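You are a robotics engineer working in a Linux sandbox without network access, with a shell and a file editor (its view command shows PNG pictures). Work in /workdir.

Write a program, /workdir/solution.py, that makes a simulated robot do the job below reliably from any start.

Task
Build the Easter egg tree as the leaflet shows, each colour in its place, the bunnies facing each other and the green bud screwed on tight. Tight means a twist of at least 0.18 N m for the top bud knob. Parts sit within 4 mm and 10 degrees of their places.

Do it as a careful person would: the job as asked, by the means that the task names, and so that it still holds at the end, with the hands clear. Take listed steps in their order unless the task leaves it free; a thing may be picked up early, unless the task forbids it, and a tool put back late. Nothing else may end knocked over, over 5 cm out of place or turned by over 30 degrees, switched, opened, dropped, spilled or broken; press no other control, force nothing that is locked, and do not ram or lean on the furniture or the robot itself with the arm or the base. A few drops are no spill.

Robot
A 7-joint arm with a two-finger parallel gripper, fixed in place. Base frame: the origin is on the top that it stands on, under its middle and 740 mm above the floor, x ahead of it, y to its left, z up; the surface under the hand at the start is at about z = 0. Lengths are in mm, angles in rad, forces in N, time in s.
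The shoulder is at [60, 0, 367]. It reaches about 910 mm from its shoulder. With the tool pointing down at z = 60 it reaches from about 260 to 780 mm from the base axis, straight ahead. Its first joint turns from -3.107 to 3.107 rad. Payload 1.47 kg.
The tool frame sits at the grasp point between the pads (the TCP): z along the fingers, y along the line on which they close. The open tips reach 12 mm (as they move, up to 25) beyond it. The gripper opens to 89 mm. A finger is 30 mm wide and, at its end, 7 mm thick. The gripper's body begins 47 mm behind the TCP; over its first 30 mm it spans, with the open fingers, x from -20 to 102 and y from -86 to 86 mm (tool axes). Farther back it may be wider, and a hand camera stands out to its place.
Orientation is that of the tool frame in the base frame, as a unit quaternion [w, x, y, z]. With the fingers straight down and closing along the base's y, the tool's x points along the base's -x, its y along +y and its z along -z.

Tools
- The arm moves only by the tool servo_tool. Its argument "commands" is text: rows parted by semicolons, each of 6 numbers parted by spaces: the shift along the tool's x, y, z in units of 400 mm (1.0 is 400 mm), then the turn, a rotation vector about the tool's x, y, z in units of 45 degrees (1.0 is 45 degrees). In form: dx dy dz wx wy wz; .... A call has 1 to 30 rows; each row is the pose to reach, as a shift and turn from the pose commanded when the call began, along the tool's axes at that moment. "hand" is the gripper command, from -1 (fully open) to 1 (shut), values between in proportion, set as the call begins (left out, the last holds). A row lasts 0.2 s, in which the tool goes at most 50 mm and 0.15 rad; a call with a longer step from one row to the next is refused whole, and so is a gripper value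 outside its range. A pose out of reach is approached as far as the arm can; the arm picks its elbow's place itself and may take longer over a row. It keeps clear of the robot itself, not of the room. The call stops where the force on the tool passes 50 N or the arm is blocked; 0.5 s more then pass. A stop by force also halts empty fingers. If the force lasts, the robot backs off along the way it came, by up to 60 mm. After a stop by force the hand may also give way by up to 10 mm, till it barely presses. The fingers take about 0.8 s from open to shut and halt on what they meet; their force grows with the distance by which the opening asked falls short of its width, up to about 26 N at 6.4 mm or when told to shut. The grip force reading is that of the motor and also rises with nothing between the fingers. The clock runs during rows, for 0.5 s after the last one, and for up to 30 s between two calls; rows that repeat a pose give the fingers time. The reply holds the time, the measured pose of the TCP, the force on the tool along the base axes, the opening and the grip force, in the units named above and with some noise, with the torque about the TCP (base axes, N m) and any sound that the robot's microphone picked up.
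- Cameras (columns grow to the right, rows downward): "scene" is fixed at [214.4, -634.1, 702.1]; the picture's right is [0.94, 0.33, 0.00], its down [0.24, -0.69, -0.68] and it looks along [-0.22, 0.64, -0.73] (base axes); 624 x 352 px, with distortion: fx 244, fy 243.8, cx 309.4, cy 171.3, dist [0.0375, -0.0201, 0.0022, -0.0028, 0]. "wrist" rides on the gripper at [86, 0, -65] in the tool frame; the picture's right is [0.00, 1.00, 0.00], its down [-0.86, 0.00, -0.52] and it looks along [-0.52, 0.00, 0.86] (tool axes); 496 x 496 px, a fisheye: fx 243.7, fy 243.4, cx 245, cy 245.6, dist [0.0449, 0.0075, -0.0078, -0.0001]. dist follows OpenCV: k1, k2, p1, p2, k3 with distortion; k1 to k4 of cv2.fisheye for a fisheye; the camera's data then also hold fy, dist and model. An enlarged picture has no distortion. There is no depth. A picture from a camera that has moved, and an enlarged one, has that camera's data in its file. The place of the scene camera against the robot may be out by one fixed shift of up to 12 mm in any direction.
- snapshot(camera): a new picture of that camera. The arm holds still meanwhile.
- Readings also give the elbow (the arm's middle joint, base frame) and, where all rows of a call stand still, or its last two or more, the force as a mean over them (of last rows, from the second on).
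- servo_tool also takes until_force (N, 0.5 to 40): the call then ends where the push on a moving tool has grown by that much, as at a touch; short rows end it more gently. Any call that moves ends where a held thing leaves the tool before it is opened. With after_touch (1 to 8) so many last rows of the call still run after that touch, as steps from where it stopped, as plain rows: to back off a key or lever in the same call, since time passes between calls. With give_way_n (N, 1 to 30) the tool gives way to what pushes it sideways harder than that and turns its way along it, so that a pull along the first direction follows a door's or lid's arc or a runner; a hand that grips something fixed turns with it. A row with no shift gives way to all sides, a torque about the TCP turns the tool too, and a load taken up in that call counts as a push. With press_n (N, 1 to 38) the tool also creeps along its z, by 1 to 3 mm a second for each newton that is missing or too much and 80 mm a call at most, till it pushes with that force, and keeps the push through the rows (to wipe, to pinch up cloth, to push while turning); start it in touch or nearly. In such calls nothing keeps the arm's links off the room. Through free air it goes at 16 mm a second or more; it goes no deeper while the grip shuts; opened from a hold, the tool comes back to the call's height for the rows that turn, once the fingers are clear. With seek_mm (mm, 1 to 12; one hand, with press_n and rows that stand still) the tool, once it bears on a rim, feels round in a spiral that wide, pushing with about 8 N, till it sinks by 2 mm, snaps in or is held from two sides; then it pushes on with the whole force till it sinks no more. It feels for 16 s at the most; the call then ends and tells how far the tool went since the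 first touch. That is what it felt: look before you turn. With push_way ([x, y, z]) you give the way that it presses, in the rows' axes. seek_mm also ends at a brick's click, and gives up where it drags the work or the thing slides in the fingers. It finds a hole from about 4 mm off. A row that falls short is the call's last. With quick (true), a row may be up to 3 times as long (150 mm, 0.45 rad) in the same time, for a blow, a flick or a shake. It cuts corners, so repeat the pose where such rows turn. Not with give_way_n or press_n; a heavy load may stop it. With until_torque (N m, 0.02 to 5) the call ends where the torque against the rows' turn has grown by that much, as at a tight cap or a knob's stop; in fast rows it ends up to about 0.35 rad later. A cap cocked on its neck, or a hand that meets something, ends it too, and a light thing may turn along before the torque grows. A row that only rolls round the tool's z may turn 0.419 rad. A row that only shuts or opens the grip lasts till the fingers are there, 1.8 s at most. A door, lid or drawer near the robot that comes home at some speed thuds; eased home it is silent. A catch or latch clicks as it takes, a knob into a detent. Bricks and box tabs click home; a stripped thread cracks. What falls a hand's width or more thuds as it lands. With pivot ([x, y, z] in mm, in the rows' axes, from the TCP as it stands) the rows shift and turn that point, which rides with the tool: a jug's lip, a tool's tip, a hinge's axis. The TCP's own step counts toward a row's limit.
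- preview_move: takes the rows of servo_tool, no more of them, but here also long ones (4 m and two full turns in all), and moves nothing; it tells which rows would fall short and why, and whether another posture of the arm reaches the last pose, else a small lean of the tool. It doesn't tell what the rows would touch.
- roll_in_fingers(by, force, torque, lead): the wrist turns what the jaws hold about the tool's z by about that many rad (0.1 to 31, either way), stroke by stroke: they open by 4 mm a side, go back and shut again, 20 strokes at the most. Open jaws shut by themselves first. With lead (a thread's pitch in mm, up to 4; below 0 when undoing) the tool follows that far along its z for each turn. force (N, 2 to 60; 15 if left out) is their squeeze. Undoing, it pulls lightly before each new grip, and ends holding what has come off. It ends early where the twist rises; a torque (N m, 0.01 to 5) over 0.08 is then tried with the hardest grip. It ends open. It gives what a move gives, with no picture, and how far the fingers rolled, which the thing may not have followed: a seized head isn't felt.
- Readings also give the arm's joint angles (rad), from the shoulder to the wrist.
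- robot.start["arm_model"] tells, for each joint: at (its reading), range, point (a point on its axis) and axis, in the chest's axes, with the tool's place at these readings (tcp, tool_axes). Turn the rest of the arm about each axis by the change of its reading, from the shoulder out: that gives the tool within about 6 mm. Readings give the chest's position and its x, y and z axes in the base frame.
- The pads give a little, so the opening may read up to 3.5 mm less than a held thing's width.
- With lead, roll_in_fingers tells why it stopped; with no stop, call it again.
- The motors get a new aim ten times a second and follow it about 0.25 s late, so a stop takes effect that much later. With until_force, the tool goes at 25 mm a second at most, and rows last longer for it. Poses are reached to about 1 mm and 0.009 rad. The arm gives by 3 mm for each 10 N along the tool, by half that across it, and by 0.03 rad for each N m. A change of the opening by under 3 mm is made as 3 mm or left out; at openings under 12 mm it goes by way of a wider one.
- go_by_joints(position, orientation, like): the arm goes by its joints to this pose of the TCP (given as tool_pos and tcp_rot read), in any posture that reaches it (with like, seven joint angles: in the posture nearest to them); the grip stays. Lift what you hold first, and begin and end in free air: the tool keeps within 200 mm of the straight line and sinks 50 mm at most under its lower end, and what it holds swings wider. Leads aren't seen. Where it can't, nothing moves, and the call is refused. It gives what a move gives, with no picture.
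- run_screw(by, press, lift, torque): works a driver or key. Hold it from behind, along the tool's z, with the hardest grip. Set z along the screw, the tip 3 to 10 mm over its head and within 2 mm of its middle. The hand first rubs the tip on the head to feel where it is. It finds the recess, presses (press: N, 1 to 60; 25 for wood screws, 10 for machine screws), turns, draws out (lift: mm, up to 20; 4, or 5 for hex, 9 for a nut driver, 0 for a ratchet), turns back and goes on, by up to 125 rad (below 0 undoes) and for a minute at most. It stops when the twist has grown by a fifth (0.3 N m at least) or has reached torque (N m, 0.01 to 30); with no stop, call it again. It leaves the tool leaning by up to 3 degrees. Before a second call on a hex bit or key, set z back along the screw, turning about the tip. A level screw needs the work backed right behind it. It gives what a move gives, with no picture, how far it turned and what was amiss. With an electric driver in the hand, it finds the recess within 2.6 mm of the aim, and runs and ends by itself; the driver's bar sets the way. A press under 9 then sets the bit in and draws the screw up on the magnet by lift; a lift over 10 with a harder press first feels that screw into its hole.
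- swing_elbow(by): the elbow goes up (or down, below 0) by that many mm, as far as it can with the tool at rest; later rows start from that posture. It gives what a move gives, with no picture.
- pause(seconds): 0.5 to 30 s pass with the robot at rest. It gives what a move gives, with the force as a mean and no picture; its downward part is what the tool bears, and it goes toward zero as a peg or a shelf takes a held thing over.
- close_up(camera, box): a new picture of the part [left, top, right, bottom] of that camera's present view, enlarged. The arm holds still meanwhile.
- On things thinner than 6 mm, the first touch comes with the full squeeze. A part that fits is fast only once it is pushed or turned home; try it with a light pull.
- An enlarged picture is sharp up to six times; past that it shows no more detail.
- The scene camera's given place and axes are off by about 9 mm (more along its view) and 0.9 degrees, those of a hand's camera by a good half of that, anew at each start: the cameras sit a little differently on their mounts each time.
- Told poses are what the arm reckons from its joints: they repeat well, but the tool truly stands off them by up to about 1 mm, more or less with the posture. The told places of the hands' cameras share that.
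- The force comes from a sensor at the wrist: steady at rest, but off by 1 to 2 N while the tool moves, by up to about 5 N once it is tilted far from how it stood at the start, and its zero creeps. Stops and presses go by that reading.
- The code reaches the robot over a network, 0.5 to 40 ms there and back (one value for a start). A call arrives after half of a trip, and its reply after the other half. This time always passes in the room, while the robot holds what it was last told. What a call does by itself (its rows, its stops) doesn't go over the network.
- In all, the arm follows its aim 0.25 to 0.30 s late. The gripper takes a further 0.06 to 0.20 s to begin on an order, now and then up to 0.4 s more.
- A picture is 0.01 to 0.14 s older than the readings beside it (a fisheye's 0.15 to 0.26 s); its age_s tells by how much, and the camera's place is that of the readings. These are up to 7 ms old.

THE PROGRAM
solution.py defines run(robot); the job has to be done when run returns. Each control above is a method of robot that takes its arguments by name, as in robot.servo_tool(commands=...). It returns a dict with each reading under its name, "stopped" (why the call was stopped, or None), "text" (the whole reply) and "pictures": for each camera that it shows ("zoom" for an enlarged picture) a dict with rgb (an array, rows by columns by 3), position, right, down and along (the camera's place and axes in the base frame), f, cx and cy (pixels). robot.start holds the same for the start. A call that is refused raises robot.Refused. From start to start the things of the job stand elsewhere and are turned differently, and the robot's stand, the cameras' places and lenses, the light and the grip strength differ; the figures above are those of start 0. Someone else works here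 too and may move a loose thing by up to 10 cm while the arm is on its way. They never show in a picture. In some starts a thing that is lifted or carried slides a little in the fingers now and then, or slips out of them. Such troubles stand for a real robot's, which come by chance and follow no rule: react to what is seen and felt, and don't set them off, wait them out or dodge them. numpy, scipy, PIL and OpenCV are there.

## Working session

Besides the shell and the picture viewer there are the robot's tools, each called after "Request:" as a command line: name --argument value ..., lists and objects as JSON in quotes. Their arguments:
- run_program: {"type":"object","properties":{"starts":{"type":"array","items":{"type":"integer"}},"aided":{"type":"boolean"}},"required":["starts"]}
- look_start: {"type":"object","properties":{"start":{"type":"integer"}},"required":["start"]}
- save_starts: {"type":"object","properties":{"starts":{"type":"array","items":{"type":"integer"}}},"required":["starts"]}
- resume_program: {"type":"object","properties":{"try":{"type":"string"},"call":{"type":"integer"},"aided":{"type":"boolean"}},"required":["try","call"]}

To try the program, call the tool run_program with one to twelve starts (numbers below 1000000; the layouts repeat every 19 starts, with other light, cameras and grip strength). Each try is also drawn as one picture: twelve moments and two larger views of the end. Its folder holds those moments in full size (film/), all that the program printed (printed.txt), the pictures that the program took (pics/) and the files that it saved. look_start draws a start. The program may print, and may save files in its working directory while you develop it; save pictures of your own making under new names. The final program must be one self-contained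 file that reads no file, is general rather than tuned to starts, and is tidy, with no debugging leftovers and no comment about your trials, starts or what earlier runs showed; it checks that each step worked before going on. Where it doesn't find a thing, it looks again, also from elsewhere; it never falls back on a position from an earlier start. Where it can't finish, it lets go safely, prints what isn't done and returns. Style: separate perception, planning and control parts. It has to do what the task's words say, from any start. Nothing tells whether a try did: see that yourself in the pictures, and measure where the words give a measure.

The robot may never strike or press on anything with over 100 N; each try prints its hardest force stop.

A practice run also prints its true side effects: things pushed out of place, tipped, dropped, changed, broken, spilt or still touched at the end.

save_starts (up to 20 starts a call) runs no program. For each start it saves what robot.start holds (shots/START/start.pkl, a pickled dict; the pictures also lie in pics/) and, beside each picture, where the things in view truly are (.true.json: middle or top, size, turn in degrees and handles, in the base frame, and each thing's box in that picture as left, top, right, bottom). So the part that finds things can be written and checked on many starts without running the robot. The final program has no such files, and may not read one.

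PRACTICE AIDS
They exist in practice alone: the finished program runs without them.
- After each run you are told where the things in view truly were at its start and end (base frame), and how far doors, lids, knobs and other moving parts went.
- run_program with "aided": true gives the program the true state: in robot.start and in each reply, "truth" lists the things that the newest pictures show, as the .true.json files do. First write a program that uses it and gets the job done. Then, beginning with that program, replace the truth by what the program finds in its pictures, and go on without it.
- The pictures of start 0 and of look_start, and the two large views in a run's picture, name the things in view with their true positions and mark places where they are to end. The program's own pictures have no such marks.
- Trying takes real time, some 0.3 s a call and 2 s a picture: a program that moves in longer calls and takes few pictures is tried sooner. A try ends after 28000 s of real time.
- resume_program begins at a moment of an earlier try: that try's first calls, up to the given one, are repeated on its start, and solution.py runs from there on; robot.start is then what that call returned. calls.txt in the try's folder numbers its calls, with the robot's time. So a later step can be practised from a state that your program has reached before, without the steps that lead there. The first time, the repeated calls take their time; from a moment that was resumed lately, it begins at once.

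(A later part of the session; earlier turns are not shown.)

```bash
cd /workdir; cat src/c_perception.py
```

```text
# ======================================================================================
# Perception
# ======================================================================================

# Each colour: log(R/G) and log(B/G) against the table's wood, their spread, and the range of its log brightness.
COLOURS = {
    "wood": (0.0, 0.0, 0.035, -0.8, 0.6), "timber": (0.15, -0.18, 0.035, -0.7, 0.4),
    "brown": (0.24, -0.17, 0.06, -2.0, -0.4), "clay": (0.44, -0.18, 0.06, -1.3, 0.2),
    "red": (1.05, 0.2, 0.17, -1.6, 0.2), "white": (-0.1, 0.21, 0.04, -0.7, 1.0),
    "green": (-0.38, -0.24, 0.06, -1.4, 0.4), "leaf": (-0.66, -0.3, 0.08, -1.8, 0.2),
    "blue": (-0.54, 0.5, 0.11, -1.2, 0.6), "purple": (0.1, 0.7, 0.1, -1.2, 0.6),
    "pink": (0.36, 0.37, 0.08, -1.0, 0.6), "yellow": (0.02, -0.75, 0.12, -1.2, 0.5),
    "dark": (-0.08, 0.15, 0.1, -5.0, -1.2),
}
COLOUR_INDEX = {name: i for i, name in enumerate(COLOURS)}
COLOUR_TABLE = np.array(list(COLOURS.values()), np.float32).T
MOUNT_SPREAD = [6, 6, 6, 0.5, 0.5, 0.5]
LOOKALIKES = {"brown": ["timber"], "timber": ["brown"], "clay": ["red"], "green": ["leaf"], "leaf": ["green"]}


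@dataclass(eq=False)
class Thing:
    """A thing of some kind at a pose: in the base frame, or in the tool's frame if it is in the hand."""

    kind: Kind
    pose: np.ndarray
    in_hand: bool = False

    @property
    def centre(self):
        return apply(self.pose, self.kind.centre)

    @property
    def upright(self):
        return self.pose[2, 2] > 0.9


def log_colour(rgb):
    logs = np.log(np.maximum(rgb, 0) + 3)
    return logs[..., 0] - logs[..., 1], logs[..., 2] - logs[..., 1], logs.mean(-1)


def wood_colour(images):
    """The log colour of the table in these pictures, or None where too little of it shows."""
    u, v, light = log_colour(np.concatenate([image[::3, ::3].reshape(-1, 3) for image in images]).astype(np.float32))
    wood = (u > 0.02) & (u < 0.25) & (v < -0.16) & (v > -0.42) & (light > 4.1)
    return np.array([np.median(channel[wood]) for channel in (u, v, light)]) if wood.mean() > 0.04 else None


class Camera:
    """What is known of the hand camera: the error of its mount and the colour of the table's wood."""

    def __init__(self):
        self.error = np.eye(4)
        self.wood = np.array([0.13, -0.27, 4.8])

    @property
    def mount(self):
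        return CAMERA_MOUNT @ self.error


class View:
    """A picture of the hand camera, with the pose and the opening of the hand that took it."""

    def __init__(self, camera, picture, gap):
        self.camera, self.picture, self.gap = camera, picture, gap
        left, _, right = np.linalg.svd(np.c_[picture["right"], picture["down"], picture["along"]])
        self.tool = pose(picture["position"], left @ right) @ inv(CAMERA_MOUNT)
        self.place = tuple(np.round(np.asarray(picture["position"]) / 2))
        self.image = cv2.GaussianBlur(picture["rgb"].astype(np.float32), (0, 0), 0.7)
        self.size, self.wide = np.array(self.image.shape[1::-1]), picture.get("model") == "fisheye"
        wood = wood_colour([self.image])
        self.wood_light = camera.wood[2] if wood is None else wood[2]

    def sees(self, thing):
        """The pose of a thing in the camera's frame."""
        return inv(self.camera.mount if thing.in_hand else self.tool @ self.camera.mount) @ thing.pose

    def pixels(self, points):
        return project(self.picture, points)

    def contains(self, pixels, border):
        inside = ((pixels > border) & (pixels < self.size - 1 - border)).all(-1)
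        if self.wide:
            inside &= norm(pixels - self.size / 2, axis=-1) < 0.53 * self.size[0]
        return inside

    def shares(self, rgb):
        """For each pixel, how likely each of the colours is."""
        u, v, light = (channel[..., None] for channel in log_colour(rgb))
        mean_u, mean_v, spread, darkest, brightest = COLOUR_TABLE
        variance = spread**2 + (1.5 * np.exp(-light)) ** 2
        light = light - np.float32(self.wood_light)
        u, v = u - np.float32(self.camera.wood[0]), v - np.float32(self.camera.wood[1])
        misfit = np.sqrt(((u - mean_u) ** 2 + (v - mean_v) ** 2) / (variance + 0.05**2)
                         + (light - np.clip(light, darkest, brightest)) ** 2 / 0.2**2)
        likelihood = np.exp(-2.5 * (misfit - misfit.min(-1, keepdims=True)))
        return likelihood / likelihood.sum(-1, keepdims=True)

    def colours(self):
        return self.shares(self.image).astype(np.float16)


def project(picture, points):
    """The pixels of points that are given in the camera's frame."""
    if picture.get("model") == "fisheye":
        off_axis = np.hypot(points[..., 0], points[..., 1]) + 1e-9
        angle = np.arctan2(off_axis, points[..., 2]).clip(max=1.5)
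        plane = points[..., :2] * (angle * np.polyval([*picture["dist"][3::-1], 1], angle**2) / off_axis)[..., None]
    else:
        plane = points[..., :2] / np.maximum(points[..., 2:], 1.0)
    return plane * [picture["f"], picture.get("fy", picture["f"])] + [picture["cx"], picture["cy"]]


def share_of(shares, colour):
    return sum(shares[..., COLOUR_INDEX[name]] for name in [colour, *LOOKALIKES.get(colour, [])])


def sample(image, pixels, how=cv2.INTER_LINEAR):
    pixels = pixels.astype(np.float32)
    return cv2.remap(image, pixels[..., 0], pixels[..., 1], how, borderMode=cv2.BORDER_REPLICATE)


def hidden(view, points, things, margin):
    """Which points, given in the camera's frame, one of the things covers."""
    covered = np.zeros(len(points), bool)
    directions = unit(points)
    for thing in things:
        frame = view.sees(thing)
        centre = apply(frame, thing.kind.centre)
        near = ~covered & (norm(np.cross(directions, centre), axis=1) < thing.kind.radius + 2 * margin)
        if near.any():
            back = inv(frame)
            local = apply(back, points[near])
            covered[near] = np.any([solid.hides(back[:3, 3], local, margin) for solid in thing.kind.solids], 0)
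    return covered


# ---- Fitting models to the edges in pictures ----------------------------------------------------


class Guess:
    """A thing whose pose is to be fitted. spread: how far it may be off along and about the axes of frame."""

    def __init__(self, thing, spread, frame=None, views=None):
        self.thing, self.first, self.views = thing, thing.pose, views
        self.frame = pose(thing.centre) if frame is None else frame
        self.spread = np.r_[spread[:3], np.radians(spread[3:])]
        self.tally = {}  # for each view: how many points of its outline lie on edges, and of how many

    def support(self, views=None):
        """The share of its outline that lies on edges of the pictures."""
        good, sought = np.sum([(0, 0)] + [self.tally.get(view, (0, 0)) for view in views or self.tally], 0)
        return good / max(sought, 15)

    def move(self, change):
        self.thing.pose = self.frame @ from_vector(change) @ inv(self.frame) @ self.first


def outline_samples(view, thing, others, spacing):
    """Points on the visible outline of a thing: (piece, points in its frame, pixels, outward normals)."""
    frame = view.sees(thing)
    eye = inv(frame)[:3, 3]
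    for piece in [solid for solid in thing.kind.solids if solid.colour] + thing.kind.rims:
        ends = piece.outline(eye)
        ends = ends[(apply(frame, ends)[..., 2] > 15).all(1)]
        if not len(ends):
            continue
        lengths = norm(np.diff(view.pixels(apply(frame, ends)), axis=1)[:, 0], axis=1).clip(1e-6, 3000)
        total = np.cumsum(lengths)
        at = np.arange(spacing / 2, total[-1], spacing)
        edge = np.searchsorted(total, at)
        way = ends[edge, 1] - ends[edge, 0]
        points = ends[edge, 1] - ((total[edge] - at) / lengths[edge])[:, None] * way
        pixels = view.pixels(apply(frame, points))
        keep = view.contains(pixels, 8)
        for solid in thing.kind.solids:
            if solid is not piece and isinstance(piece, Solid) and keep.any():
                keep[keep] = ~solid.hides(eye, points[keep], 0.25)
        if keep.any():
            keep[keep] = ~hidden(view, apply(frame, points[keep]), others, 0.6)
        if keep.any():
            points, pixels, way = points[keep], pixels[keep], unit(way[keep])
            normals = unit(view.pixels(apply(frame, points + 0.1 * way)) - pixels)[:, ::-1] * [1, -1]
            inward = view.pixels(apply(frame, points + 0.1 * unit(piece.centre - points))) - pixels
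            yield piece, points, pixels, -normals * np.sign((normals * inward).sum(1))[:, None]


def find_edges(view, colour, pixels, normals, reach):
    """Along each normal, the offset to the edge where that colour ends (None: where a dark opening ends)."""
    steps = np.arange(-np.ceil(reach.max()) - 4, np.ceil(reach.max()) + 4.1, 0.5)
    lines = pixels[:, None] + steps[:, None] * normals[:, None]
    across = 1.5 * (normals[:, ::-1] * [1, -1])[:, None]
    profile = sum(sample(view.image, lines + k * across, cv2.INTER_CUBIC) for k in (-1, 0, 1)) / 3
    slope = profile[:, 10:-6] - profile[:, 6:-10]
    strength = norm(slope, axis=2)
    contrast = strength / (profile[:, 8:-8].mean(2) + 25)
    if colour:
        share = share_of(view.shares(profile), colour)
        fits = (share[:, :-16] + share[:, 4:-12] - share[:, 12:-4] - share[:, 16:]) / 2
    else:
        fits = (slope.sum(2) > 0) * 1.0
    steps = steps[8:-8]
    usable = (fits > 0.25) & (contrast > 0.05) & (abs(steps) <= reach[:, None])
    usable[:, 1:-1] &= (strength[:, 1:-1] >= strength[:, :-2]) & (strength[:, 1:-1] > strength[:, 2:])
    usable[:, [0, -1]] = False
    score = usable * fits * np.sqrt(contrast) * np.exp(-((steps / reach[:, None]) ** 2))
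    row, best = np.arange(len(pixels)), score.argmax(1).clip(1, len(steps) - 2)
    left, peak, right = (strength[row, best + k] for k in (-1, 0, 1))
    return steps[best] + 0.25 * (left - right) / np.minimum(left - 2 * peak + right, -1e-6), usable[row, best]


def pixel_rates(view, points, normals):
    """How far the pixels go along their normals for each mm that the points go along the camera's axes."""
    here = view.pixels(points)
    return np.stack([((view.pixels(points + 0.01 * axis) - here) * normals).sum(1) / 0.01 for axis in np.eye(3)], 1)


def match_outline(view, thing, others, reach):
    """The outline's points, the edges found for them within reach (mm), and how many were looked for."""
    found, sought = [], 0
    for piece, points, pixels, normals in outline_samples(view, thing, others, 6):
        scale = norm(pixel_rates(view, apply(view.sees(thing), points), normals), axis=1)
        offsets, ok = find_edges(view, piece.colour, pixels, normals, (max(reach, 2 * piece.tolerance) * scale).clip(2.5, 45))
        found.append(np.c_[points, pixels + offsets[:, None] * normals, normals, np.full(len(ok), piece.tolerance)][ok])
        sought += len(points)
    return np.vstack(found) if found else np.zeros((0, 8)), sought


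def fit(guesses, views, around=(), reaches=(4, 2, 1, 0.6), mount_spread=None):
    """Moves the guessed things, and the camera's mount if it has a spread, till outlines lie on edges.

    Each place from which pictures were taken may be a little off as well, as the arm's told poses are.
    """
    camera, first_error = views[0].camera, views[0].camera.error
    places = sorted({view.place for view in views})
    arm_spread = np.r_[[0.25] * 3, np.radians([0.05] * 3)] * (1 if len(places) > 1 else 1e-3)
    spreads = [guess.spread for guess in guesses] + [arm_spread] * len(places)
    spreads.append(np.full(6, 1e-7) if mount_spread is None else np.r_[mount_spread[:3], np.radians(mount_spread[3:])])
    prior = 1 / np.concatenate(spreads) ** 2
    state = np.zeros((len(spreads), 6))
    for reach in reaches:
        matches = []
        for (g, guess), view in itertools.product(enumerate(guesses), views):
            if guess.views is None or view in guess.views:
                others = [thing for thing in around if thing is not guess.thing]
                if guess.thing.kind.name != "fingers":
                    others.append(Thing(fingers_kind(view.gap), UPRIGHT, True))
                place = len(guesses) + places.index(view.place)
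                matches.append((g, place, view, *match_outline(view, guess.thing, others, reach)))
        for _ in range(4):
            curvature, gradient = np.diag(prior), prior * state.ravel()
            for g, place, view, found, sought in matches:
                guesses[g].tally[view] = 0, sought
                if not len(found):
                    continue
                thing = guesses[g].thing
                frame = view.sees(thing) if thing.in_hand else from_vector(state[place]) @ view.sees(thing)
                points = apply(frame, found[:, :3])
                rates = pixel_rates(view, points, found[:, 5:7])
                scale = norm(rates, axis=1)
                misses = ((view.pixels(points) - found[:, 3:5]) * found[:, 5:7]).sum(1) / scale
                rates /= scale[:, None]
                noise = np.hypot(0.4 / scale, found[:, 7])
                guesses[g].tally[view] = (abs(misses) < 3 * noise).sum(), sought
                noise = np.maximum(noise, reach / 4)
                weights = min(1, 60 / sought) / (noise**2 + misses**2)
                to_guess = inv(guesses[g].frame) @ thing.pose @ inv(frame)
                turned = rates @ to_guess[:3, :3].T
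                jacobian = np.zeros((len(points), len(spreads), 6))
                jacobian[:, g] = np.c_[turned, np.cross(apply(to_guess, points) - state[g, :3], turned)]
                jacobian[:, -1] = -np.c_[rates, np.cross(points, rates)]
                jacobian[:, place] = 0 if thing.in_hand else -jacobian[:, -1]
                jacobian = jacobian.reshape(len(points), -1)
                curvature = curvature + jacobian.T @ (weights[:, None] * jacobian)
                gradient = gradient + jacobian.T @ (weights * misses)
            state -= np.linalg.solve(curvature, gradient).reshape(-1, 6)
            for guess, change in zip(guesses, state):
                guess.move(change)
            camera.error = first_error @ from_vector(state[-1])


# ---- Finding things by their silhouettes --------------------------------------------------------


def paint(canvas, pixels, value):
    """Fills the convex hull of the pixels."""
    hull = cv2.convexHull(np.clip(pixels, -3000, 3000).astype(np.float32))
    cv2.fillConvexPoly(canvas, np.round(hull * 16).astype(np.int32), value, cv2.LINE_8, 4)


def ground_grid(centre, cells, cell):
    """Points on a level square that reaches so many cells each way from centre; rows run along y."""
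    y, x = np.mgrid[-cells:cells + 1, -cells:cells + 1] * cell
    return np.dstack([x, y, 0 * x]) + centre


class Evidence:
    """The colours in a view, less the pixels that lie beyond the table or that known things account for."""

    def __init__(self, view, known=(), table=None):
< truncated lines 305-369 >
...in evidence:
        if each.plan_pixels is None:
            each.plan_pixels = each.pixels(PLAN)
        share, telling = each.read(each.share(colour), each.plan_pixels)
        weight = (each.view.picture["f"] / 250) ** 2
        shares, weights = shares + weight * share, weights + weight * telling
    return shares / np.maximum(weights, 0.9)


@dataclass(eq=False)
class Match:
    """A pose at which a kind explains so many square mm of colour, a share fill of its silhouette."""

    kind: Kind
    pose: np.ndarray
    area: float
    fill: float


def matches(evidence, kind, site, radius, cell):
    """The best place within radius of site for each attitude and turn of a kind, the best of all first."""
    site = np.asarray(site, float)
    ranked = sorted(((each.sharpness(site + [0, 0, 10]), i) for i, each in enumerate(evidence)), reverse=True)
    chosen = [(evidence[i], sharpness) for sharpness, i in ranked[:6] if sharpness > 0.05]
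    if not chosen:
        return []
    colours = [kind.colour, *LOOKALIKES.get(kind.colour, [])]
    solids = [solid for solid in kind.solids if solid.colour in colours]
    play = int(np.ceil(radius / cell))
    half = int((kind.radius + min(np.ptp(np.vstack([s.points for s in solids])[:, 2]), 90) + 8) / cell)
    grid = ground_grid(site, half + play, cell)
    patches = [each.read(each.verdict(kind.colour), each.pixels(grid)) for each, _ in chosen]
    weights = np.array([sharpness for _, sharpness in chosen]) ** 2
    weights /= weights.sum()

    def attempt(attitude, angle):
        rest = pose(site) @ turn("z", angle) @ kind.resting(attitude)
        clouds = [apply(rest, solid.points) - site for solid in solids]
        score, shadows = 0, []
        for (each, _), (verdict, _), weight in zip(chosen, patches, weights):
            eye, shadow = each.camera[:3, 3] - site, np.zeros((2 * half + 1,) * 2, np.float32)
            for cloud in clouds:
                stretch = eye[2] / np.maximum(eye[2] - cloud[:, 2:], 5)
                paint(shadow, (eye[:2] + (cloud[:, :2] - eye[:2]) * stretch) / cell + half, 1)
            x, y, w, h = cv2.boundingRect(shadow.astype(np.uint8))
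            if w:
                window = verdict[y:y + h + 2 * play, x:x + w + 2 * play].astype(np.float32)
                score = score + weight * cv2.matchTemplate(window, shadow[y:y + h, x:x + w], cv2.TM_CCORR)
            shadows.append(shadow)
        row, col = np.unravel_index(np.argmax(score), (2 * play + 1,) * 2)
        seen = sum(weight * (shadow * telling[row:row + 2 * half + 1, col:col + 2 * half + 1]).sum()
                   for shadow, (_, telling), weight in zip(shadows, patches, weights))
        return Match(kind, shift((col - play) * cell, (row - play) * cell) @ rest,
                     np.max(score) * cell**2, np.max(score) / max(seen, 1))

    step = 7.5 if kind.radius > 60 else 20
    found = []
    for attitude in [UPRIGHT, *kind.lying]:
        period = (kind.period or step) if attitude is UPRIGHT else 360
        tried = {angle: attempt(attitude, angle) for angle in np.arange(0, period, step)}
        best = max(tried, key=lambda angle: tried[angle].area)
        for centre in {best, (best + 180) % 360} & set(tried):
            finer = [attempt(attitude, centre + k * step / 3) for k in (-1, 1) if len(tried) > 1]
            found.append(max([tried[centre], *finer], key=lambda match: match.area))
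    return sorted(found, key=lambda match: -match.area)


def blobs(evidence, colour):
    """The centres and radii of the patches of a colour on the table, the largest first."""
    _, labels, stats, _ = cv2.connectedComponentsWithStats((overhead_map(evidence, colour) > 0.4).astype(np.uint8))
    order = [i for i in np.argsort(-stats[:, cv2.CC_STAT_AREA]) if i and stats[i, cv2.CC_STAT_AREA] >= 8]
    return [cv2.minEnclosingCircle(PLAN[labels == i][:, :2].astype(np.float32)) for i in order[:12]]


@dataclass(eq=False)
class Table:
    frame: np.ndarray
    half: np.ndarray

    def margin(self, points):
        """How far inside the table's edge the points are."""
        return (self.half - abs(apply(inv(self.frame), points)[..., :2])).min(-1)


def find_table(evidence):
    """The rectangle round the well-lit wood."""
    grid, wood, weights = ground_grid((300, 0, 0), 200, 6), 0, 0
    for each in evidence:
        lit = each.view.image.mean(2) > 0.55 * np.exp(each.view.wood_light)
        share, telling = each.read(each.share("wood") * lit, each.pixels(grid))
        wood, weights = wood + share, weights + telling
    mask = cv2.morphologyEx((wood > 0.7 * weights.clip(1)).astype(np.uint8), cv2.MORPH_OPEN, np.ones((9, 9), np.uint8))
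    count, labels, stats, _ = cv2.connectedComponentsWithStats(mask)
    points = grid[np.isin(labels, [i for i in range(1, count) if stats[i, cv2.CC_STAT_AREA] > 1500])]
    if not len(points):
        return None
    angle = cv2.minAreaRect(points[:, :2].astype(np.float32))[2]
    bounds = {a: np.percentile(apply(turn("z", -a), points)[:, :2], [0.5, 99.5], axis=0)
              for a in angle + np.arange(-4, 4.1, 0.5)}
    angle = min(bounds, key=lambda a: np.ptp(bounds[a], axis=0).prod())
    return Table(turn("z", angle) @ shift(*bounds[angle].mean(0)), np.ptp(bounds[angle], axis=0) / 2 + 4)


def find_large(evidence, kind):
    """The stand or the leaflet, roughly: the best match on the largest patches of its colour."""
    found = [match for centre, radius in blobs(evidence, kind.colour)[:2] if radius > 50
             for match in matches(evidence, kind, (*centre, 0), 100, 5)[:1]]
    best = max(found, key=lambda match: match.area, default=None)
    if best is None or best.fill < 0.3:
        return None
    return Thing(kind, matches(evidence, kind, (*best.pose[:2, 3], 0), 20, 3)[0].pose)


def find_parts(evidence, kinds, floor, confirm):
    """Loose parts of the listed kinds: again and again the match that explains most, if the edges bear it out.

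    floor gives the height of the ground at a place; confirm fits a thing to the edges and returns its support.
    """
    found = []
    for colour in dict.fromkeys(kind.colour for kind in sorted(kinds, key=lambda kind: -kind.radius)):
        wanted, tried = [kind for kind in kinds if kind.colour == colour], {}
        while wanted:
            options = []
            for (centre, radius), kind in itertools.product(blobs(evidence, colour), dict.fromkeys(wanted)):
                key = (kind, *np.round([*centre, radius]))
                if key not in tried and radius > 0.25 * kind.radius:
                    play = min(100, 15 + max(0, radius - 0.8 * kind.radius) + max(0, kind.radius - radius) * 0.6)
                    cell = 2.5 if max(play, kind.radius) > 60 else 1.5
                    tried[key] = [match for match in matches(evidence, kind, (*centre, floor(centre)), play, cell)
                                  if match.fill > 0.35 and match.area > 150]
                options += [key] if tried.get(key) else []
            if not options:
                break
            key = max(options, key=lambda key: tried[key][0].area)
            rivals = [(match.area, Thing(match.kind, match.pose)) for match in tried[key]
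                      if match.area > 0.7 * tried[key][0].area]
            rivals = [(confirm(thing), area, thing) for area, thing in rivals]
            support, _, thing = max(rivals, key=lambda rival: rival[0] * rival[1])
            tried[key] = []
            if support > 0.5:
                found.append(thing)
                wanted.remove(thing.kind)
                for each in evidence:
                    each.cover(thing, 1)
                tried = {key: value for key, value in tried.items()
                         if norm(np.array(key[1:3]) - thing.centre[:2]) > key[3] + thing.kind.radius}
    return found


# ---- The scene ----------------------------------------------------------------------------------


def presence(view, thing, others):
    """The share of a thing's visible bulk that shows its colour; None if too little of it is in view."""
    solids = [solid for solid in thing.kind.solids if solid.colour == thing.kind.colour]
    points = np.vstack([solid.centre + scale * (solid.points[::3] - solid.centre) for solid in solids for scale in (0.3, 0.7)])
    points = apply(view.sees(thing), points)
    pixels = view.pixels(points)
    seen = view.contains(pixels, 2) & (points[:, 2] > 10)
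    seen[seen] = ~hidden(view, points[seen], [*others, Thing(fingers_kind(view.gap), UPRIGHT, True)], 1.0)
    if seen.mean() < 0.15:
        return None
    return share_of(view.shares(sample(view.image, pixels[seen][None])), thing.kind.colour).mean()


def levelled(thing):
    """The pose of a lying round part, turned about its own axis so that its y is level."""
    if thing.upright or thing.kind.period:
        return thing.pose
    axis = thing.pose[:3, 2]
    side = unit(np.cross([0, 0, 1], axis))
    return pose(thing.pose[:3, 3], np.c_[np.cross(side, axis), side, axis])


class Scene:
    """Where everything is believed to be: the loose parts, and for each step that is done its part."""

    def __init__(self):
        self.base = Thing(ROBOT_BASE, UPRIGHT)
        self.table = self.leaflet = self.stand = None
        self.loose, self.built = [], {}

    def fixtures(self):
        return [thing for thing in (self.leaflet, self.stand, *self.built.values()) if thing]

    def things(self, without=None):
        return [thing for thing in self.fixtures() + self.loose if thing is not without]

    def occluders(self):
        return [self.base, *self.things()]

    def seat(self, step):
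        if step.support:
            return self.built[step.support].pose @ inv(step.support.seat) @ step.seat
        return self.stand.pose @ step.seat

    def floor(self, place):
        """The height of what a loose part at that place rests on."""
        x, y, _ = apply(inv(self.stand.pose), (*place, 0))
        return STAND_TOP if abs(x) < 125 and abs(y) < 55 else 0.0

    def find_fixtures(self, views):
        """Finds the table, the leaflet and the stand in views of the whole workplace; returns whether it did."""
        camera, wide = views[0].camera, [view for view in views if view.wide]
        self.table = find_table([Evidence(view, [self.base]) for view in wide])
        evidence = [Evidence(view, [self.base], self.table) for view in wide]
        stand, self.leaflet = find_large(evidence, STAND), find_large(evidence, LEAFLET)
        if not (self.table and stand and self.leaflet):
            return False
        options, first_error = [], camera.error
        for angle in (0, 180):
            guess, camera.error = Guess(Thing(STAND, stand.pose @ turn("z", angle)), [8, 8, 1, 0.1, 0.1, 3]), first_error
            fit([guess], views, [self.base], (12, 8, 5, 3, 2), MOUNT_SPREAD)
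            options.append((guess.support(), guess.thing, camera.error))
        support, self.stand, camera.error = max(options, key=lambda option: option[0])
        return support > 0.5

    def calibrate(self, stand_views, finger_views):
        """Finds the error of the camera's mount from how it sees the stand and the fingers."""
        guesses = [Guess(Thing(fingers_kind(view.gap), UPRIGHT, True), [0.3, 0.1, 0.3, 0.2, 0.2, 0.2], views=[view])
                   for view in finger_views]
        guesses.append(Guess(self.stand, [8, 8, 1, 0.1, 0.1, 3], views=stand_views))
        fit(guesses, stand_views + finger_views, self.occluders(), (8, 5, 3, 2, 1, 0.6), MOUNT_SPREAD)
        return guesses[-1].support() > 0.5

    def find_loose(self, views, kinds):
        """Finds the parts of these kinds that lie about."""
        fit([Guess(self.leaflet, [15, 15, 0.5, 0.1, 0.1, 4])], [view for view in views if view.wide],
            [self.base, self.stand], (20, 10, 5, 3))
        evidence = [Evidence(view, [self.base, *self.fixtures()], self.table) for view in views]

        def confirm(part):
            sharpest = sorted(evidence, key=lambda each: -each.sharpness(part.centre))[:5]
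            return self.locate(part, [each.view for each in sharpest], 4).support()

        self.loose = []
        self.loose = find_parts(evidence, kinds, self.floor, confirm)

    def locate(self, part, views, reach):
        """Fits a loose part that is at most about reach off."""
        lean, spin = (0.2, 5 if part.kind.period else 0.01) if part.upright else (3, 5)
        guess = Guess(part, [reach, reach, 1 if part.upright else 1.5, lean, lean, spin])
        fit([guess], views, self.occluders(), [r for r in (6, 4, 2) if r <= reach] + [1.2, 0.7])
        part.pose = levelled(part)
        return guess

    def track_stand(self, views, reach, held=()):
        """Fits the stand anew and takes the built parts along; returns its support."""
        before = self.stand.pose
        guess = Guess(self.stand, [reach, reach, 0.5, 0.08, 0.08, reach / 2], self.stand.pose @ shift(*POST, 80))
        fit([guess], views, [*self.occluders(), *held], [r for r in (12, 8, 5, 3) if r <= 1.5 * reach] + [1.5, 0.7])
        for thing in self.built.values():
            thing.pose = self.stand.pose @ inv(before) @ thing.pose
        return guess.support()

    def track_branch(self, step, views, held=()):
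        """Fits a built branch, which has some play on the post."""
        branch = self.built[step]
        guess = Guess(branch, [0.4, 0.4, 0.5, 0.7, 2.5, 2.5], branch.pose @ shift(0, 0, BRANCH_THICKNESS / 2))
        fit([guess], views, [*self.occluders(), *held], (6, 3, 1.5, 0.7))
        return guess.support()

    @staticmethod
    def track_held(held, views, play):
        """Fits the part in the hand within play; it counts as having slid only if that fits clearly better."""
        tool, options = views[-1].tool, []
        level = pose((0, 0, fingertip(views[-1].gap) - 10), tool[:3, :3].T) @ turn("z", heading(tool[:3, 1]) - 90)
        for spread, reaches, handicap in ((play * np.array([1, 0.7, 1, 2, 2, 1.5]), (1.2, 0.7), 0),
                                          ([1, 0.3, 4, 1, 5, 0.6], (6, 3, 1.5, 0.7), 0.1)):
            guess = Guess(Thing(held.kind, held.pose, True), spread, level)
            fit([guess], views, [], reaches)
            options.append((guess.support() - handicap, guess.thing.pose))
        support, held.pose = max(options, key=lambda option: option[0])
        return support

    def intruded(self, view, place):
        """Whether the view shows colours near a place that no known thing accounts for."""
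        evidence = Evidence(view, [], self.table)
        for thing in self.occluders():
            evidence.cover(thing, 9)
        bare = evidence.shares[..., [COLOUR_INDEX[name] for name in ("wood", "timber", "dark")]].sum(-1).astype(np.float32)
        strange, _ = evidence.read(1 - bare, evidence.pixels(ground_grid((*place[:2], 10), 45, 2)))
        return cv2.erode((strange > 0.7).astype(np.uint8), np.ones((6, 6), np.uint8), borderValue=0).any()
```

```bash
cd /workdir; sed -n 303,372p src/c_perception.py; cat src/e_control.py src/f_job.py
```

```text
    def __init__(self, view, known=(), table=None):
        self.view = view
        self.camera = view.tool @ view.camera.mount
        self.shares = view.colours
        self.colour, self.colour_share, self.plan_pixels = None, None, None
        pixels = np.dstack(np.meshgrid(*map(np.arange, view.size)))
        self.telling = view.contains(pixels, 1).astype(np.float32)
        if table:
            edge = rectangle(*(2 * table.half - 24))
            self.telling *= self.silhouette([prism(edge, -0.1, 0)], view.sees(Thing(None, table.frame)))
        self.cover(Thing(fingers_kind(view.gap), UPRIGHT, True), 5)
        for thing in known:
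            self.cover(thing)

    def silhouette(self, solids, frame):
        mask = np.zeros(self.telling.shape, np.uint8)
        for solid in solids:
            ends = apply(frame, solid.outline(inv(frame)[:3, 3]))
            points = np.linspace(ends[:, 0], ends[:, 1], 2 + int(solid.radius / 6)).reshape(-1, 3)
            points[:, 2] = points[:, 2].clip(min=3)
            if (points[:, 2] > 3).any():
                paint(mask, self.view.pixels(points), 1)
        return mask

    def cover(self, thing, grow=2):
        mask = self.silhouette(thing.kind.solids, self.view.sees(thing))
        self.telling[cv2.dilate(mask, np.ones((2 * grow + 1,) * 2, np.uint8)) > 0] = 0

    def share(self, colour):
        """How likely each pixel is to show a thing of that colour; the bore of a brown sleeve looks dark."""
        if colour != self.colour:
            self.colour, self.colour_share = colour, share_of(self.shares, colour).astype(np.float32)
            if colour == "brown":
                self.colour_share += self.shares[..., COLOUR_INDEX["dark"]]
        return self.colour_share

    def verdict(self, colour):
        """Per pixel: 1 where the colour shows, -0.8 where the bare table does, -0.4 elsewhere."""
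        return 1.4 * self.share(colour) - 0.4 - 0.4 * self.shares[..., COLOUR_INDEX["wood"]]

    def pixels(self, points):
        local = apply(inv(self.camera), points)
        return np.where(local[..., 2:] > 10, self.view.pixels(local), -9).astype(np.float32)

    def read(self, image, pixels):
        """The image's values at the pixels, and whether they tell anything."""
        telling = sample(self.telling, pixels)
        return sample(image, pixels) * telling, telling

    def sharpness(self, point):
        """Pixels for each mm at a point of the base frame; 0 where the view tells nothing near it."""
        pixels = self.pixels(ground_grid(point, 2, 10))
        telling = sample(self.telling, pixels)
        if not telling[1:4, 1:4].any() or pixels.min() == -9:
            return 0.0
        area = abs(np.linalg.det([pixels[2, 3] - pixels[2, 2], pixels[3, 2] - pixels[2, 2]]))
        return np.sqrt(area) / 10 * telling.mean()


PLAN = ground_grid((300, 0, 14), 230, 4)


def overhead_map(evidence, colour):
    """The share of a colour over the whole workplace, just above the table, as the mean of all views."""
    shares = weights = 0
    for each in evidence:
        if each.plan_pixels is None:
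            each.plan_pixels = each.pixels(PLAN)
        share, telling = each.read(each.share(colour), each.plan_pixels)


# ======================================================================================
# Control
# ======================================================================================


class Trouble(Exception):
    """A move or a check went otherwise than planned."""


class Arm:
    """Moves the hand and takes its pictures. tool is the hand's pose, in the frame that the pictures are told in."""

    ROWS_A_CALL = 20

    def __init__(self, robot):
        self.robot, self.camera = robot, Camera()
        self.offset = np.zeros(3)
        self.read(robot.start)
        self.lens = self.wide_view().picture

    def read(self, reply):
        w, x, y, z = reply["tcp_rot"]
        self.told = np.array(reply["tool_pos"], float)
        self.tool = pose(self.told + self.offset, Rotation.from_quat([x, y, z, w]).as_matrix())
        self.joints = np.array(reply["joint angles"], float)
        self.gap, self.force = reply["finger_gap"], np.array(reply["contact_force"], float)
        return reply

    @property
    def polar(self):
        polar, winding = to_polar(self.tool), np.degrees(self.joints[6] + self.joints[4] * np.cos(self.joints[5]))
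        polar[3] = wrap(polar[3] + winding) - winding
        return polar

    # ---- Pictures -------------------------------------------------------------------------------

    def note_view(self, picture):
        view = View(self.camera, picture, self.gap)
        self.tool, self.offset = view.tool, view.tool[:3, 3] - self.told
        return view

    def wide_view(self):
        return self.note_view(self.robot.snapshot(camera="wrist")["pictures"]["wrist"])

    def enlarged_view(self, centre, half):
        size = np.array(self.lens["rgb"].shape[1::-1])
        centre = np.clip(centre, half + 1, size - half - 1)
        box = [int(value) for value in np.r_[centre - half, centre + half]]
        return self.note_view(self.robot.close_up(camera="wrist", box=box)["pictures"]["zoom"])

    def view_of(self, points, margin=6):
        """An enlarged view that takes in these points of the base frame."""
        local = apply(inv(self.tool @ self.camera.mount), points)
        pixels = project(self.lens, np.vstack([local + sign * margin * axis for sign in (-1, 1) for axis in np.eye(3)[:2]]))
        return self.enlarged_view((pixels.min(0) + pixels.max(0)) / 2, np.clip(np.ptp(pixels, axis=0).max() / 2, 42, 120))

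    # ---- Moves ----------------------------------------------------------------------------------

    @staticmethod
    def rows(moves):
        units = np.r_[[400] * 3, [np.pi / 4] * 3]
        return ";".join(" ".join(f"{value:.6f}" for value in to_vector(move) / units) for move in moves)

    def command(self, name, **arguments):
        """Calls one of the robot's moving controls; returns why it was stopped, if it was."""
        try:
            return self.read(getattr(self.robot, name)(**arguments))["stopped"]
        except self.robot.Refused as refusal:
            raise Trouble(f"a move was refused: {refusal}") from refusal

    def servo(self, moves, **options):
        """Runs moves that are given in the tool's frame."""
        return self.command("servo_tool", commands=self.rows(moves), **options)

    def follow(self, tools, **options):
        """Goes through poses in free air and comes to rest at the last."""
        for first in range(0, len(tools), self.ROWS_A_CALL):
            part = tools[first:first + self.ROWS_A_CALL]
            stopped = self.servo([inv(self.tool) @ tool for tool in part + part[-1:] * 2], **options)
            if stopped:
                raise Trouble(f"a move was stopped: {stopped}")
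            if norm(self.tool[:3, 3] - part[-1][:3, 3]) > 6:
                raise Trouble("a move fell short")

    def line_to(self, tool, step=12.0, **options):
        change = to_vector(inv(self.tool) @ tool)
        count = int(max(norm(change[:3]) / step, norm(change[3:]) / 0.06)) + 1
        self.follow([self.tool @ from_vector(change * (i + 1) / count) for i in range(count)], **options)

    def settle_at(self, tool):
        """Goes the short way to a pose. The arm ignores tiny steps, so each correction is a small hop."""
        self.line_to(tool, 6)
        for _ in range(3):
            miss = to_vector(inv(tool) @ self.tool)
            if norm(self.tool[:2, 3] - tool[:2, 3]) > 0.25 or np.degrees(norm(miss[3:])) > 0.3:
                self.follow([shift(0, 0, 2.5) @ tool, tool])

    def sweep(self, places):
        self.follow([tool for a, b in itertools.pairwise([self.polar, *places]) for tool in polar_line(a, b, 32, 7)])

    def can_follow(self, places, then=()):
        """Whether the arm can go through these polar places and then through those poses."""
        tools = [tool for a, b in itertools.pairwise([self.polar, *places]) for tool in polar_line(a, b, 160, 40)]
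        try:
            reply = self.robot.preview_move(commands=self.rows([inv(self.tool) @ tool for tool in [*tools, *then]]))
        except self.robot.Refused:
            return False
        return "would fall short" not in reply

    def take_route(self, space, goal, load, then=()):
        """Goes to a polar place on a free route after which the poses of then are in reach; returns whether it did."""
        for places in itertools.islice(routes(space, self.polar, goal, self.gap, load), 6):
            if self.can_follow(places, then):
                self.sweep(places)
                return True
        return False

    def unwind(self, space, load=None):
        """Rises into free air and takes up a plain posture there."""
        azimuth, radius, _, spin, tilt, roll = self.polar
        radius = np.clip(radius, 300, 400)
        if not any(self.take_route(space, np.array([azimuth, radius, height, spin, tilt, roll]), load)
                   for height in (380, 330, 290)):
            raise Trouble("there is no way up")
        hub = from_polar((azimuth, radius, 380, np.clip(spin, -120, 120), 0, 0))
        if abs(self.joints - likely_posture(hub)).max() > 1.3:
            x, y, z, w = Rotation.from_matrix(hub[:3, :3]).as_quat()
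            self.command("go_by_joints", position=hub[:3, 3].tolist(), orientation=[w, x, y, z],
                         like=likely_posture(hub).tolist())

    def travel(self, space, tool, load=None, then=()):
        """Goes to a pose on a free route; if the wrist is wound up, it is unwound on the way."""
        if abs(self.joints[4]) > 2.3 or not self.take_route(space, to_polar(tool), load, then):
            self.unwind(space, load)
            if not self.take_route(space, to_polar(tool), load, then):
                raise Trouble("there is no free route")

    def feel(self, way, steps, force):
        """Goes along a way of the base frame in these steps till something resists; returns whether it did."""
        along = self.tool[:3, :3].T @ way
        for first in range(0, len(steps), 28):
            distances = np.cumsum(steps[first:first + 28])
            if self.servo([pose(along * distance) for distance in distances], until_force=force):
                return True
        return False

    def seek(self, way, radius, force):
        """Presses along a way of the base frame and feels round till the held part sinks in."""
        self.servo([UPRIGHT] * 3, seek_mm=radius, press_n=force, push_way=(self.tool[:3, :3].T @ way).tolist())

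    def set_gap(self, gap):
        self.servo([UPRIGHT] * 3, hand=float(np.clip(1 - 2 * gap / WIDEST_GAP, -1, 1)))


# ======================================================================================
# The job
# ======================================================================================


def require(condition, complaint):
    if not condition:
        raise Trouble(complaint)


class Job:
    """Looks, takes each part, seats it and checks it, in the order of the leaflet."""

    def __init__(self, robot):
        self.arm, self.scene, self.steps = Arm(robot), Scene(), leaflet_steps()
        self.held = None

    def space(self, without=None):
        return Space(self.scene.things(without), self.scene.table)

    def missing(self):
        return [step for step in self.steps if step not in self.scene.built]

    # ---- Looking round --------------------------------------------------------------------------

    def survey(self):
        """Views of the whole workplace, from a ring high above it."""
        arm, views = self.arm, []
        azimuths = np.linspace(-105, 105, 9) * (-1 if arm.polar[0] > 0 else 1)
        if self.scene.stand:
            arm.travel(self.space(), from_polar((azimuths[0], 280, 400, 0, 31, 0)))
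        else:
            azimuth, radius, _, *attitude = arm.polar
            arm.sweep([np.r_[azimuth, radius, 400, attitude], np.r_[azimuth, 300, 400, attitude]])
        for azimuth in azimuths:
            arm.sweep([np.array([azimuth, 280, 400, 0, 31, 0])])
            views += [arm.wide_view(), arm.enlarged_view((245, 150), 90), arm.enlarged_view((245, 270), 90)]
        return views

    def prepare(self):
        """Finds everything, and calibrates the camera on the stand and the fingers."""
        arm, scene = self.arm, self.scene
        views = self.survey()
        arm.camera.wood = wood_colour([view.image for view in views if not view.wide])
        require(scene.find_fixtures(views), "the stand or the leaflet is not to be seen")
        stand_views, finger_views = [], []
        for spin, tilt, gap in ((0, 31, 45), (80, 58, 30), (90, 5, 15), (0, 0, 15), (-90, 5, 15), (-80, 58, 15)):
            try:
                arm.travel(self.space(), viewpoint(apply(scene.stand.pose, (0, 0, 70)), 340, spin, tilt))
            except Trouble:
                continue
            arm.set_gap(gap)
            stand_views += [arm.wide_view(), arm.view_of(apply(scene.stand.pose, STAND.points))]
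            if tilt > 30:
                finger_views.append(arm.view_of(apply(arm.tool, [(x, y, 8) for x in (-15, 15) for y in (-gap / 2 - 7, gap / 2 + 7)])))
        require(len(stand_views) >= 6 and scene.calibrate(stand_views, finger_views), "the camera could not be calibrated")
        scene.find_loose(views, [step.kind for step in self.missing()])

    # ---- Taking and putting ---------------------------------------------------------------------

    def choose(self, options):
        """The cheapest of the transfers that the arm can really reach, or None."""
        self.arm.unwind(self.space())
        for option in sorted(options, key=lambda option: option.cost)[:15]:
            ends = [to_polar(end @ option.grasp) for end in (option.start, option.goal)]
            if all(self.arm.can_follow([end + [0, 0, 100, 0, 0, 0], end]) for end in ends):
                return option
        return None

    def take(self, transfer):
        """Looks closely at the part, grips it and lifts it."""
        arm, scene, part, hold = self.arm, self.scene, transfer.part, transfer.hold
        part.pose = transfer.start
        arm.set_gap(transfer.opening)
        grasp = part.pose @ transfer.grasp
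        arm.travel(self.space(), pose(transfer.way_out * HOVER) @ grasp, then=[grasp])
        views = [arm.wide_view(), arm.view_of(apply(part.pose, part.kind.points))]
        require(scene.locate(part, views, 6).support() > 0.5, f"the {part.kind.name} is not where it was")
        require(not scene.intruded(views[0], part.centre), f"something new lies near the {part.kind.name}")
        grasp = part.pose @ transfer.grasp
        require(self.space(part).clearance(grasp, arm.gap) > 0.5, f"there is no room round the {part.kind.name}")
        arm.settle_at(pose(transfer.way_out * HOVER * 0.8) @ grasp)
        arm.line_to(grasp, 5, until_force=4)
        views += self.close_views(part.kind, part.pose)
        require(scene.locate(part, views, 1).support(views[-1:]) > 0.5, f"the {part.kind.name} has moved")
        in_hand = inv(arm.tool) @ part.pose
        arm.set_gap(hold.width - 8)
        require(abs(arm.gap - hold.width + 1.5) < 3.5, f"the {part.kind.name} is not between the fingers")
        scene.loose.remove(part)
        self.held = Thing(part.kind, shift(0, -apply(in_hand, hold.point)[1], 0) @ in_hand, True)
        arm.line_to(pose(transfer.way_out * HOVER * 0.6) @ arm.tool, 5)
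        require(scene.track_held(self.held, self.close_views(part.kind, arm.tool @ self.held.pose), 0.25) > 0.4,
                f"the {part.kind.name} does not sit well in the hand")

    def close_views(self, kind, frame):
        """Views of a part that is near the hand."""
        return ([self.arm.wide_view()] if kind.radius > 60 else []) + [self.arm.view_of(apply(frame, kind.points))]

    def carry(self, goal, rise):
        """Brings the held part to a place that is rise above goal."""
        load, tool = moved_balls(self.held.pose, part_balls(self.held.kind)), goal @ inv(self.held.pose)
        self.arm.travel(self.space(), shift(0, 0, rise) @ tool, load, then=[tool])

    def let_go(self, rise):
        """Opens the hand a little and lifts it clear."""
        self.arm.set_gap(self.arm.gap + 10)
        self.held = None
        self.arm.line_to(shift(0, 0, rise) @ self.arm.tool, 8)

    def insert(self, step):
        """Lowers the held part home by feel; where it meets a rim, it feels round for the way in."""
        arm, seat = self.arm, self.scene.seat(step)
        down, aligned = -seat[:3, 2], arm.tool

        def height():
            return (inv(seat) @ arm.tool @ self.held.pose)[2, 3]

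        for attempt in range(5):
            heights = [height()]
            while heights[-1] > -3:
                sliding = 9 < heights[-1] < step.depth - 20
                heights.append(heights[-1] - (4 if sliding else 1.2))
            arm.feel(down, -np.diff(heights), 3 + attempt)
            if height() < 1.8:
                return
            if height() > step.depth - (STUD_TOP - POST_TOP) * step.on_post - 3 and step.kind.radius < 60:
                arm.seek(down, 3, 4)
        raise Trouble(f"the {self.held.kind.name} did not go home")

    def seat(self, step, transfer):
        """Lines the held part up with its place, lowers it by feel and lets go of it."""
        arm, scene, held = self.arm, self.scene, self.held
        symmetry = inv(scene.seat(step)) @ transfer.goal
        self.carry(transfer.goal, step.depth + 30)
        views = []
        for height in (9, 3):
            mouth = apply(scene.seat(step) @ shift(0, 0, step.depth), [(x, y, z) for x, y in circle(18, n=6) for z in (-25, 0)])
            latest = [arm.wide_view(), arm.view_of(np.r_[mouth, apply(arm.tool @ held.pose, held.kind.points)[::5]])]
            views += latest
            require(scene.track_held(held, latest, 0.02) > 0.4, f"the {held.kind.name} has shifted in the hand")
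            require(scene.track_stand(views, 2, [held]) > 0.4, "the stand is not where it was")
            if step.support:
                require(scene.track_branch(step.support, views, [held]) > 0.4, "the branch is not where it was")
            arm.settle_at(scene.seat(step) @ shift(0, 0, step.depth + height) @ symmetry @ inv(held.pose))
        self.insert(step)
        placed = Thing(held.kind, arm.tool @ held.pose)
        self.let_go(step.depth + 30 if step.on_post else 45)
        scene.built[step] = Thing(step.kind, scene.seat(step))
        views = [arm.wide_view(), arm.view_of(apply(placed.pose, placed.kind.points))]

    def build(self, step):
        scene, goals = self.scene, same_poses(step.kind, self.scene.seat(step))
        transfer = self.choose([option for part in scene.loose if part.kind is step.kind
                                for option in transfers(self.space(part), part, goals, step.depth + 30, step.kind is BUD)])
        require(transfer, f"no {step.kind.name} can be taken")
        self.take(transfer)
        self.seat(step, transfer)

    def run(self):
        self.prepare()
        for step in self.missing():
            self.build(step)


def run(robot):
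    Job(robot).run()
```

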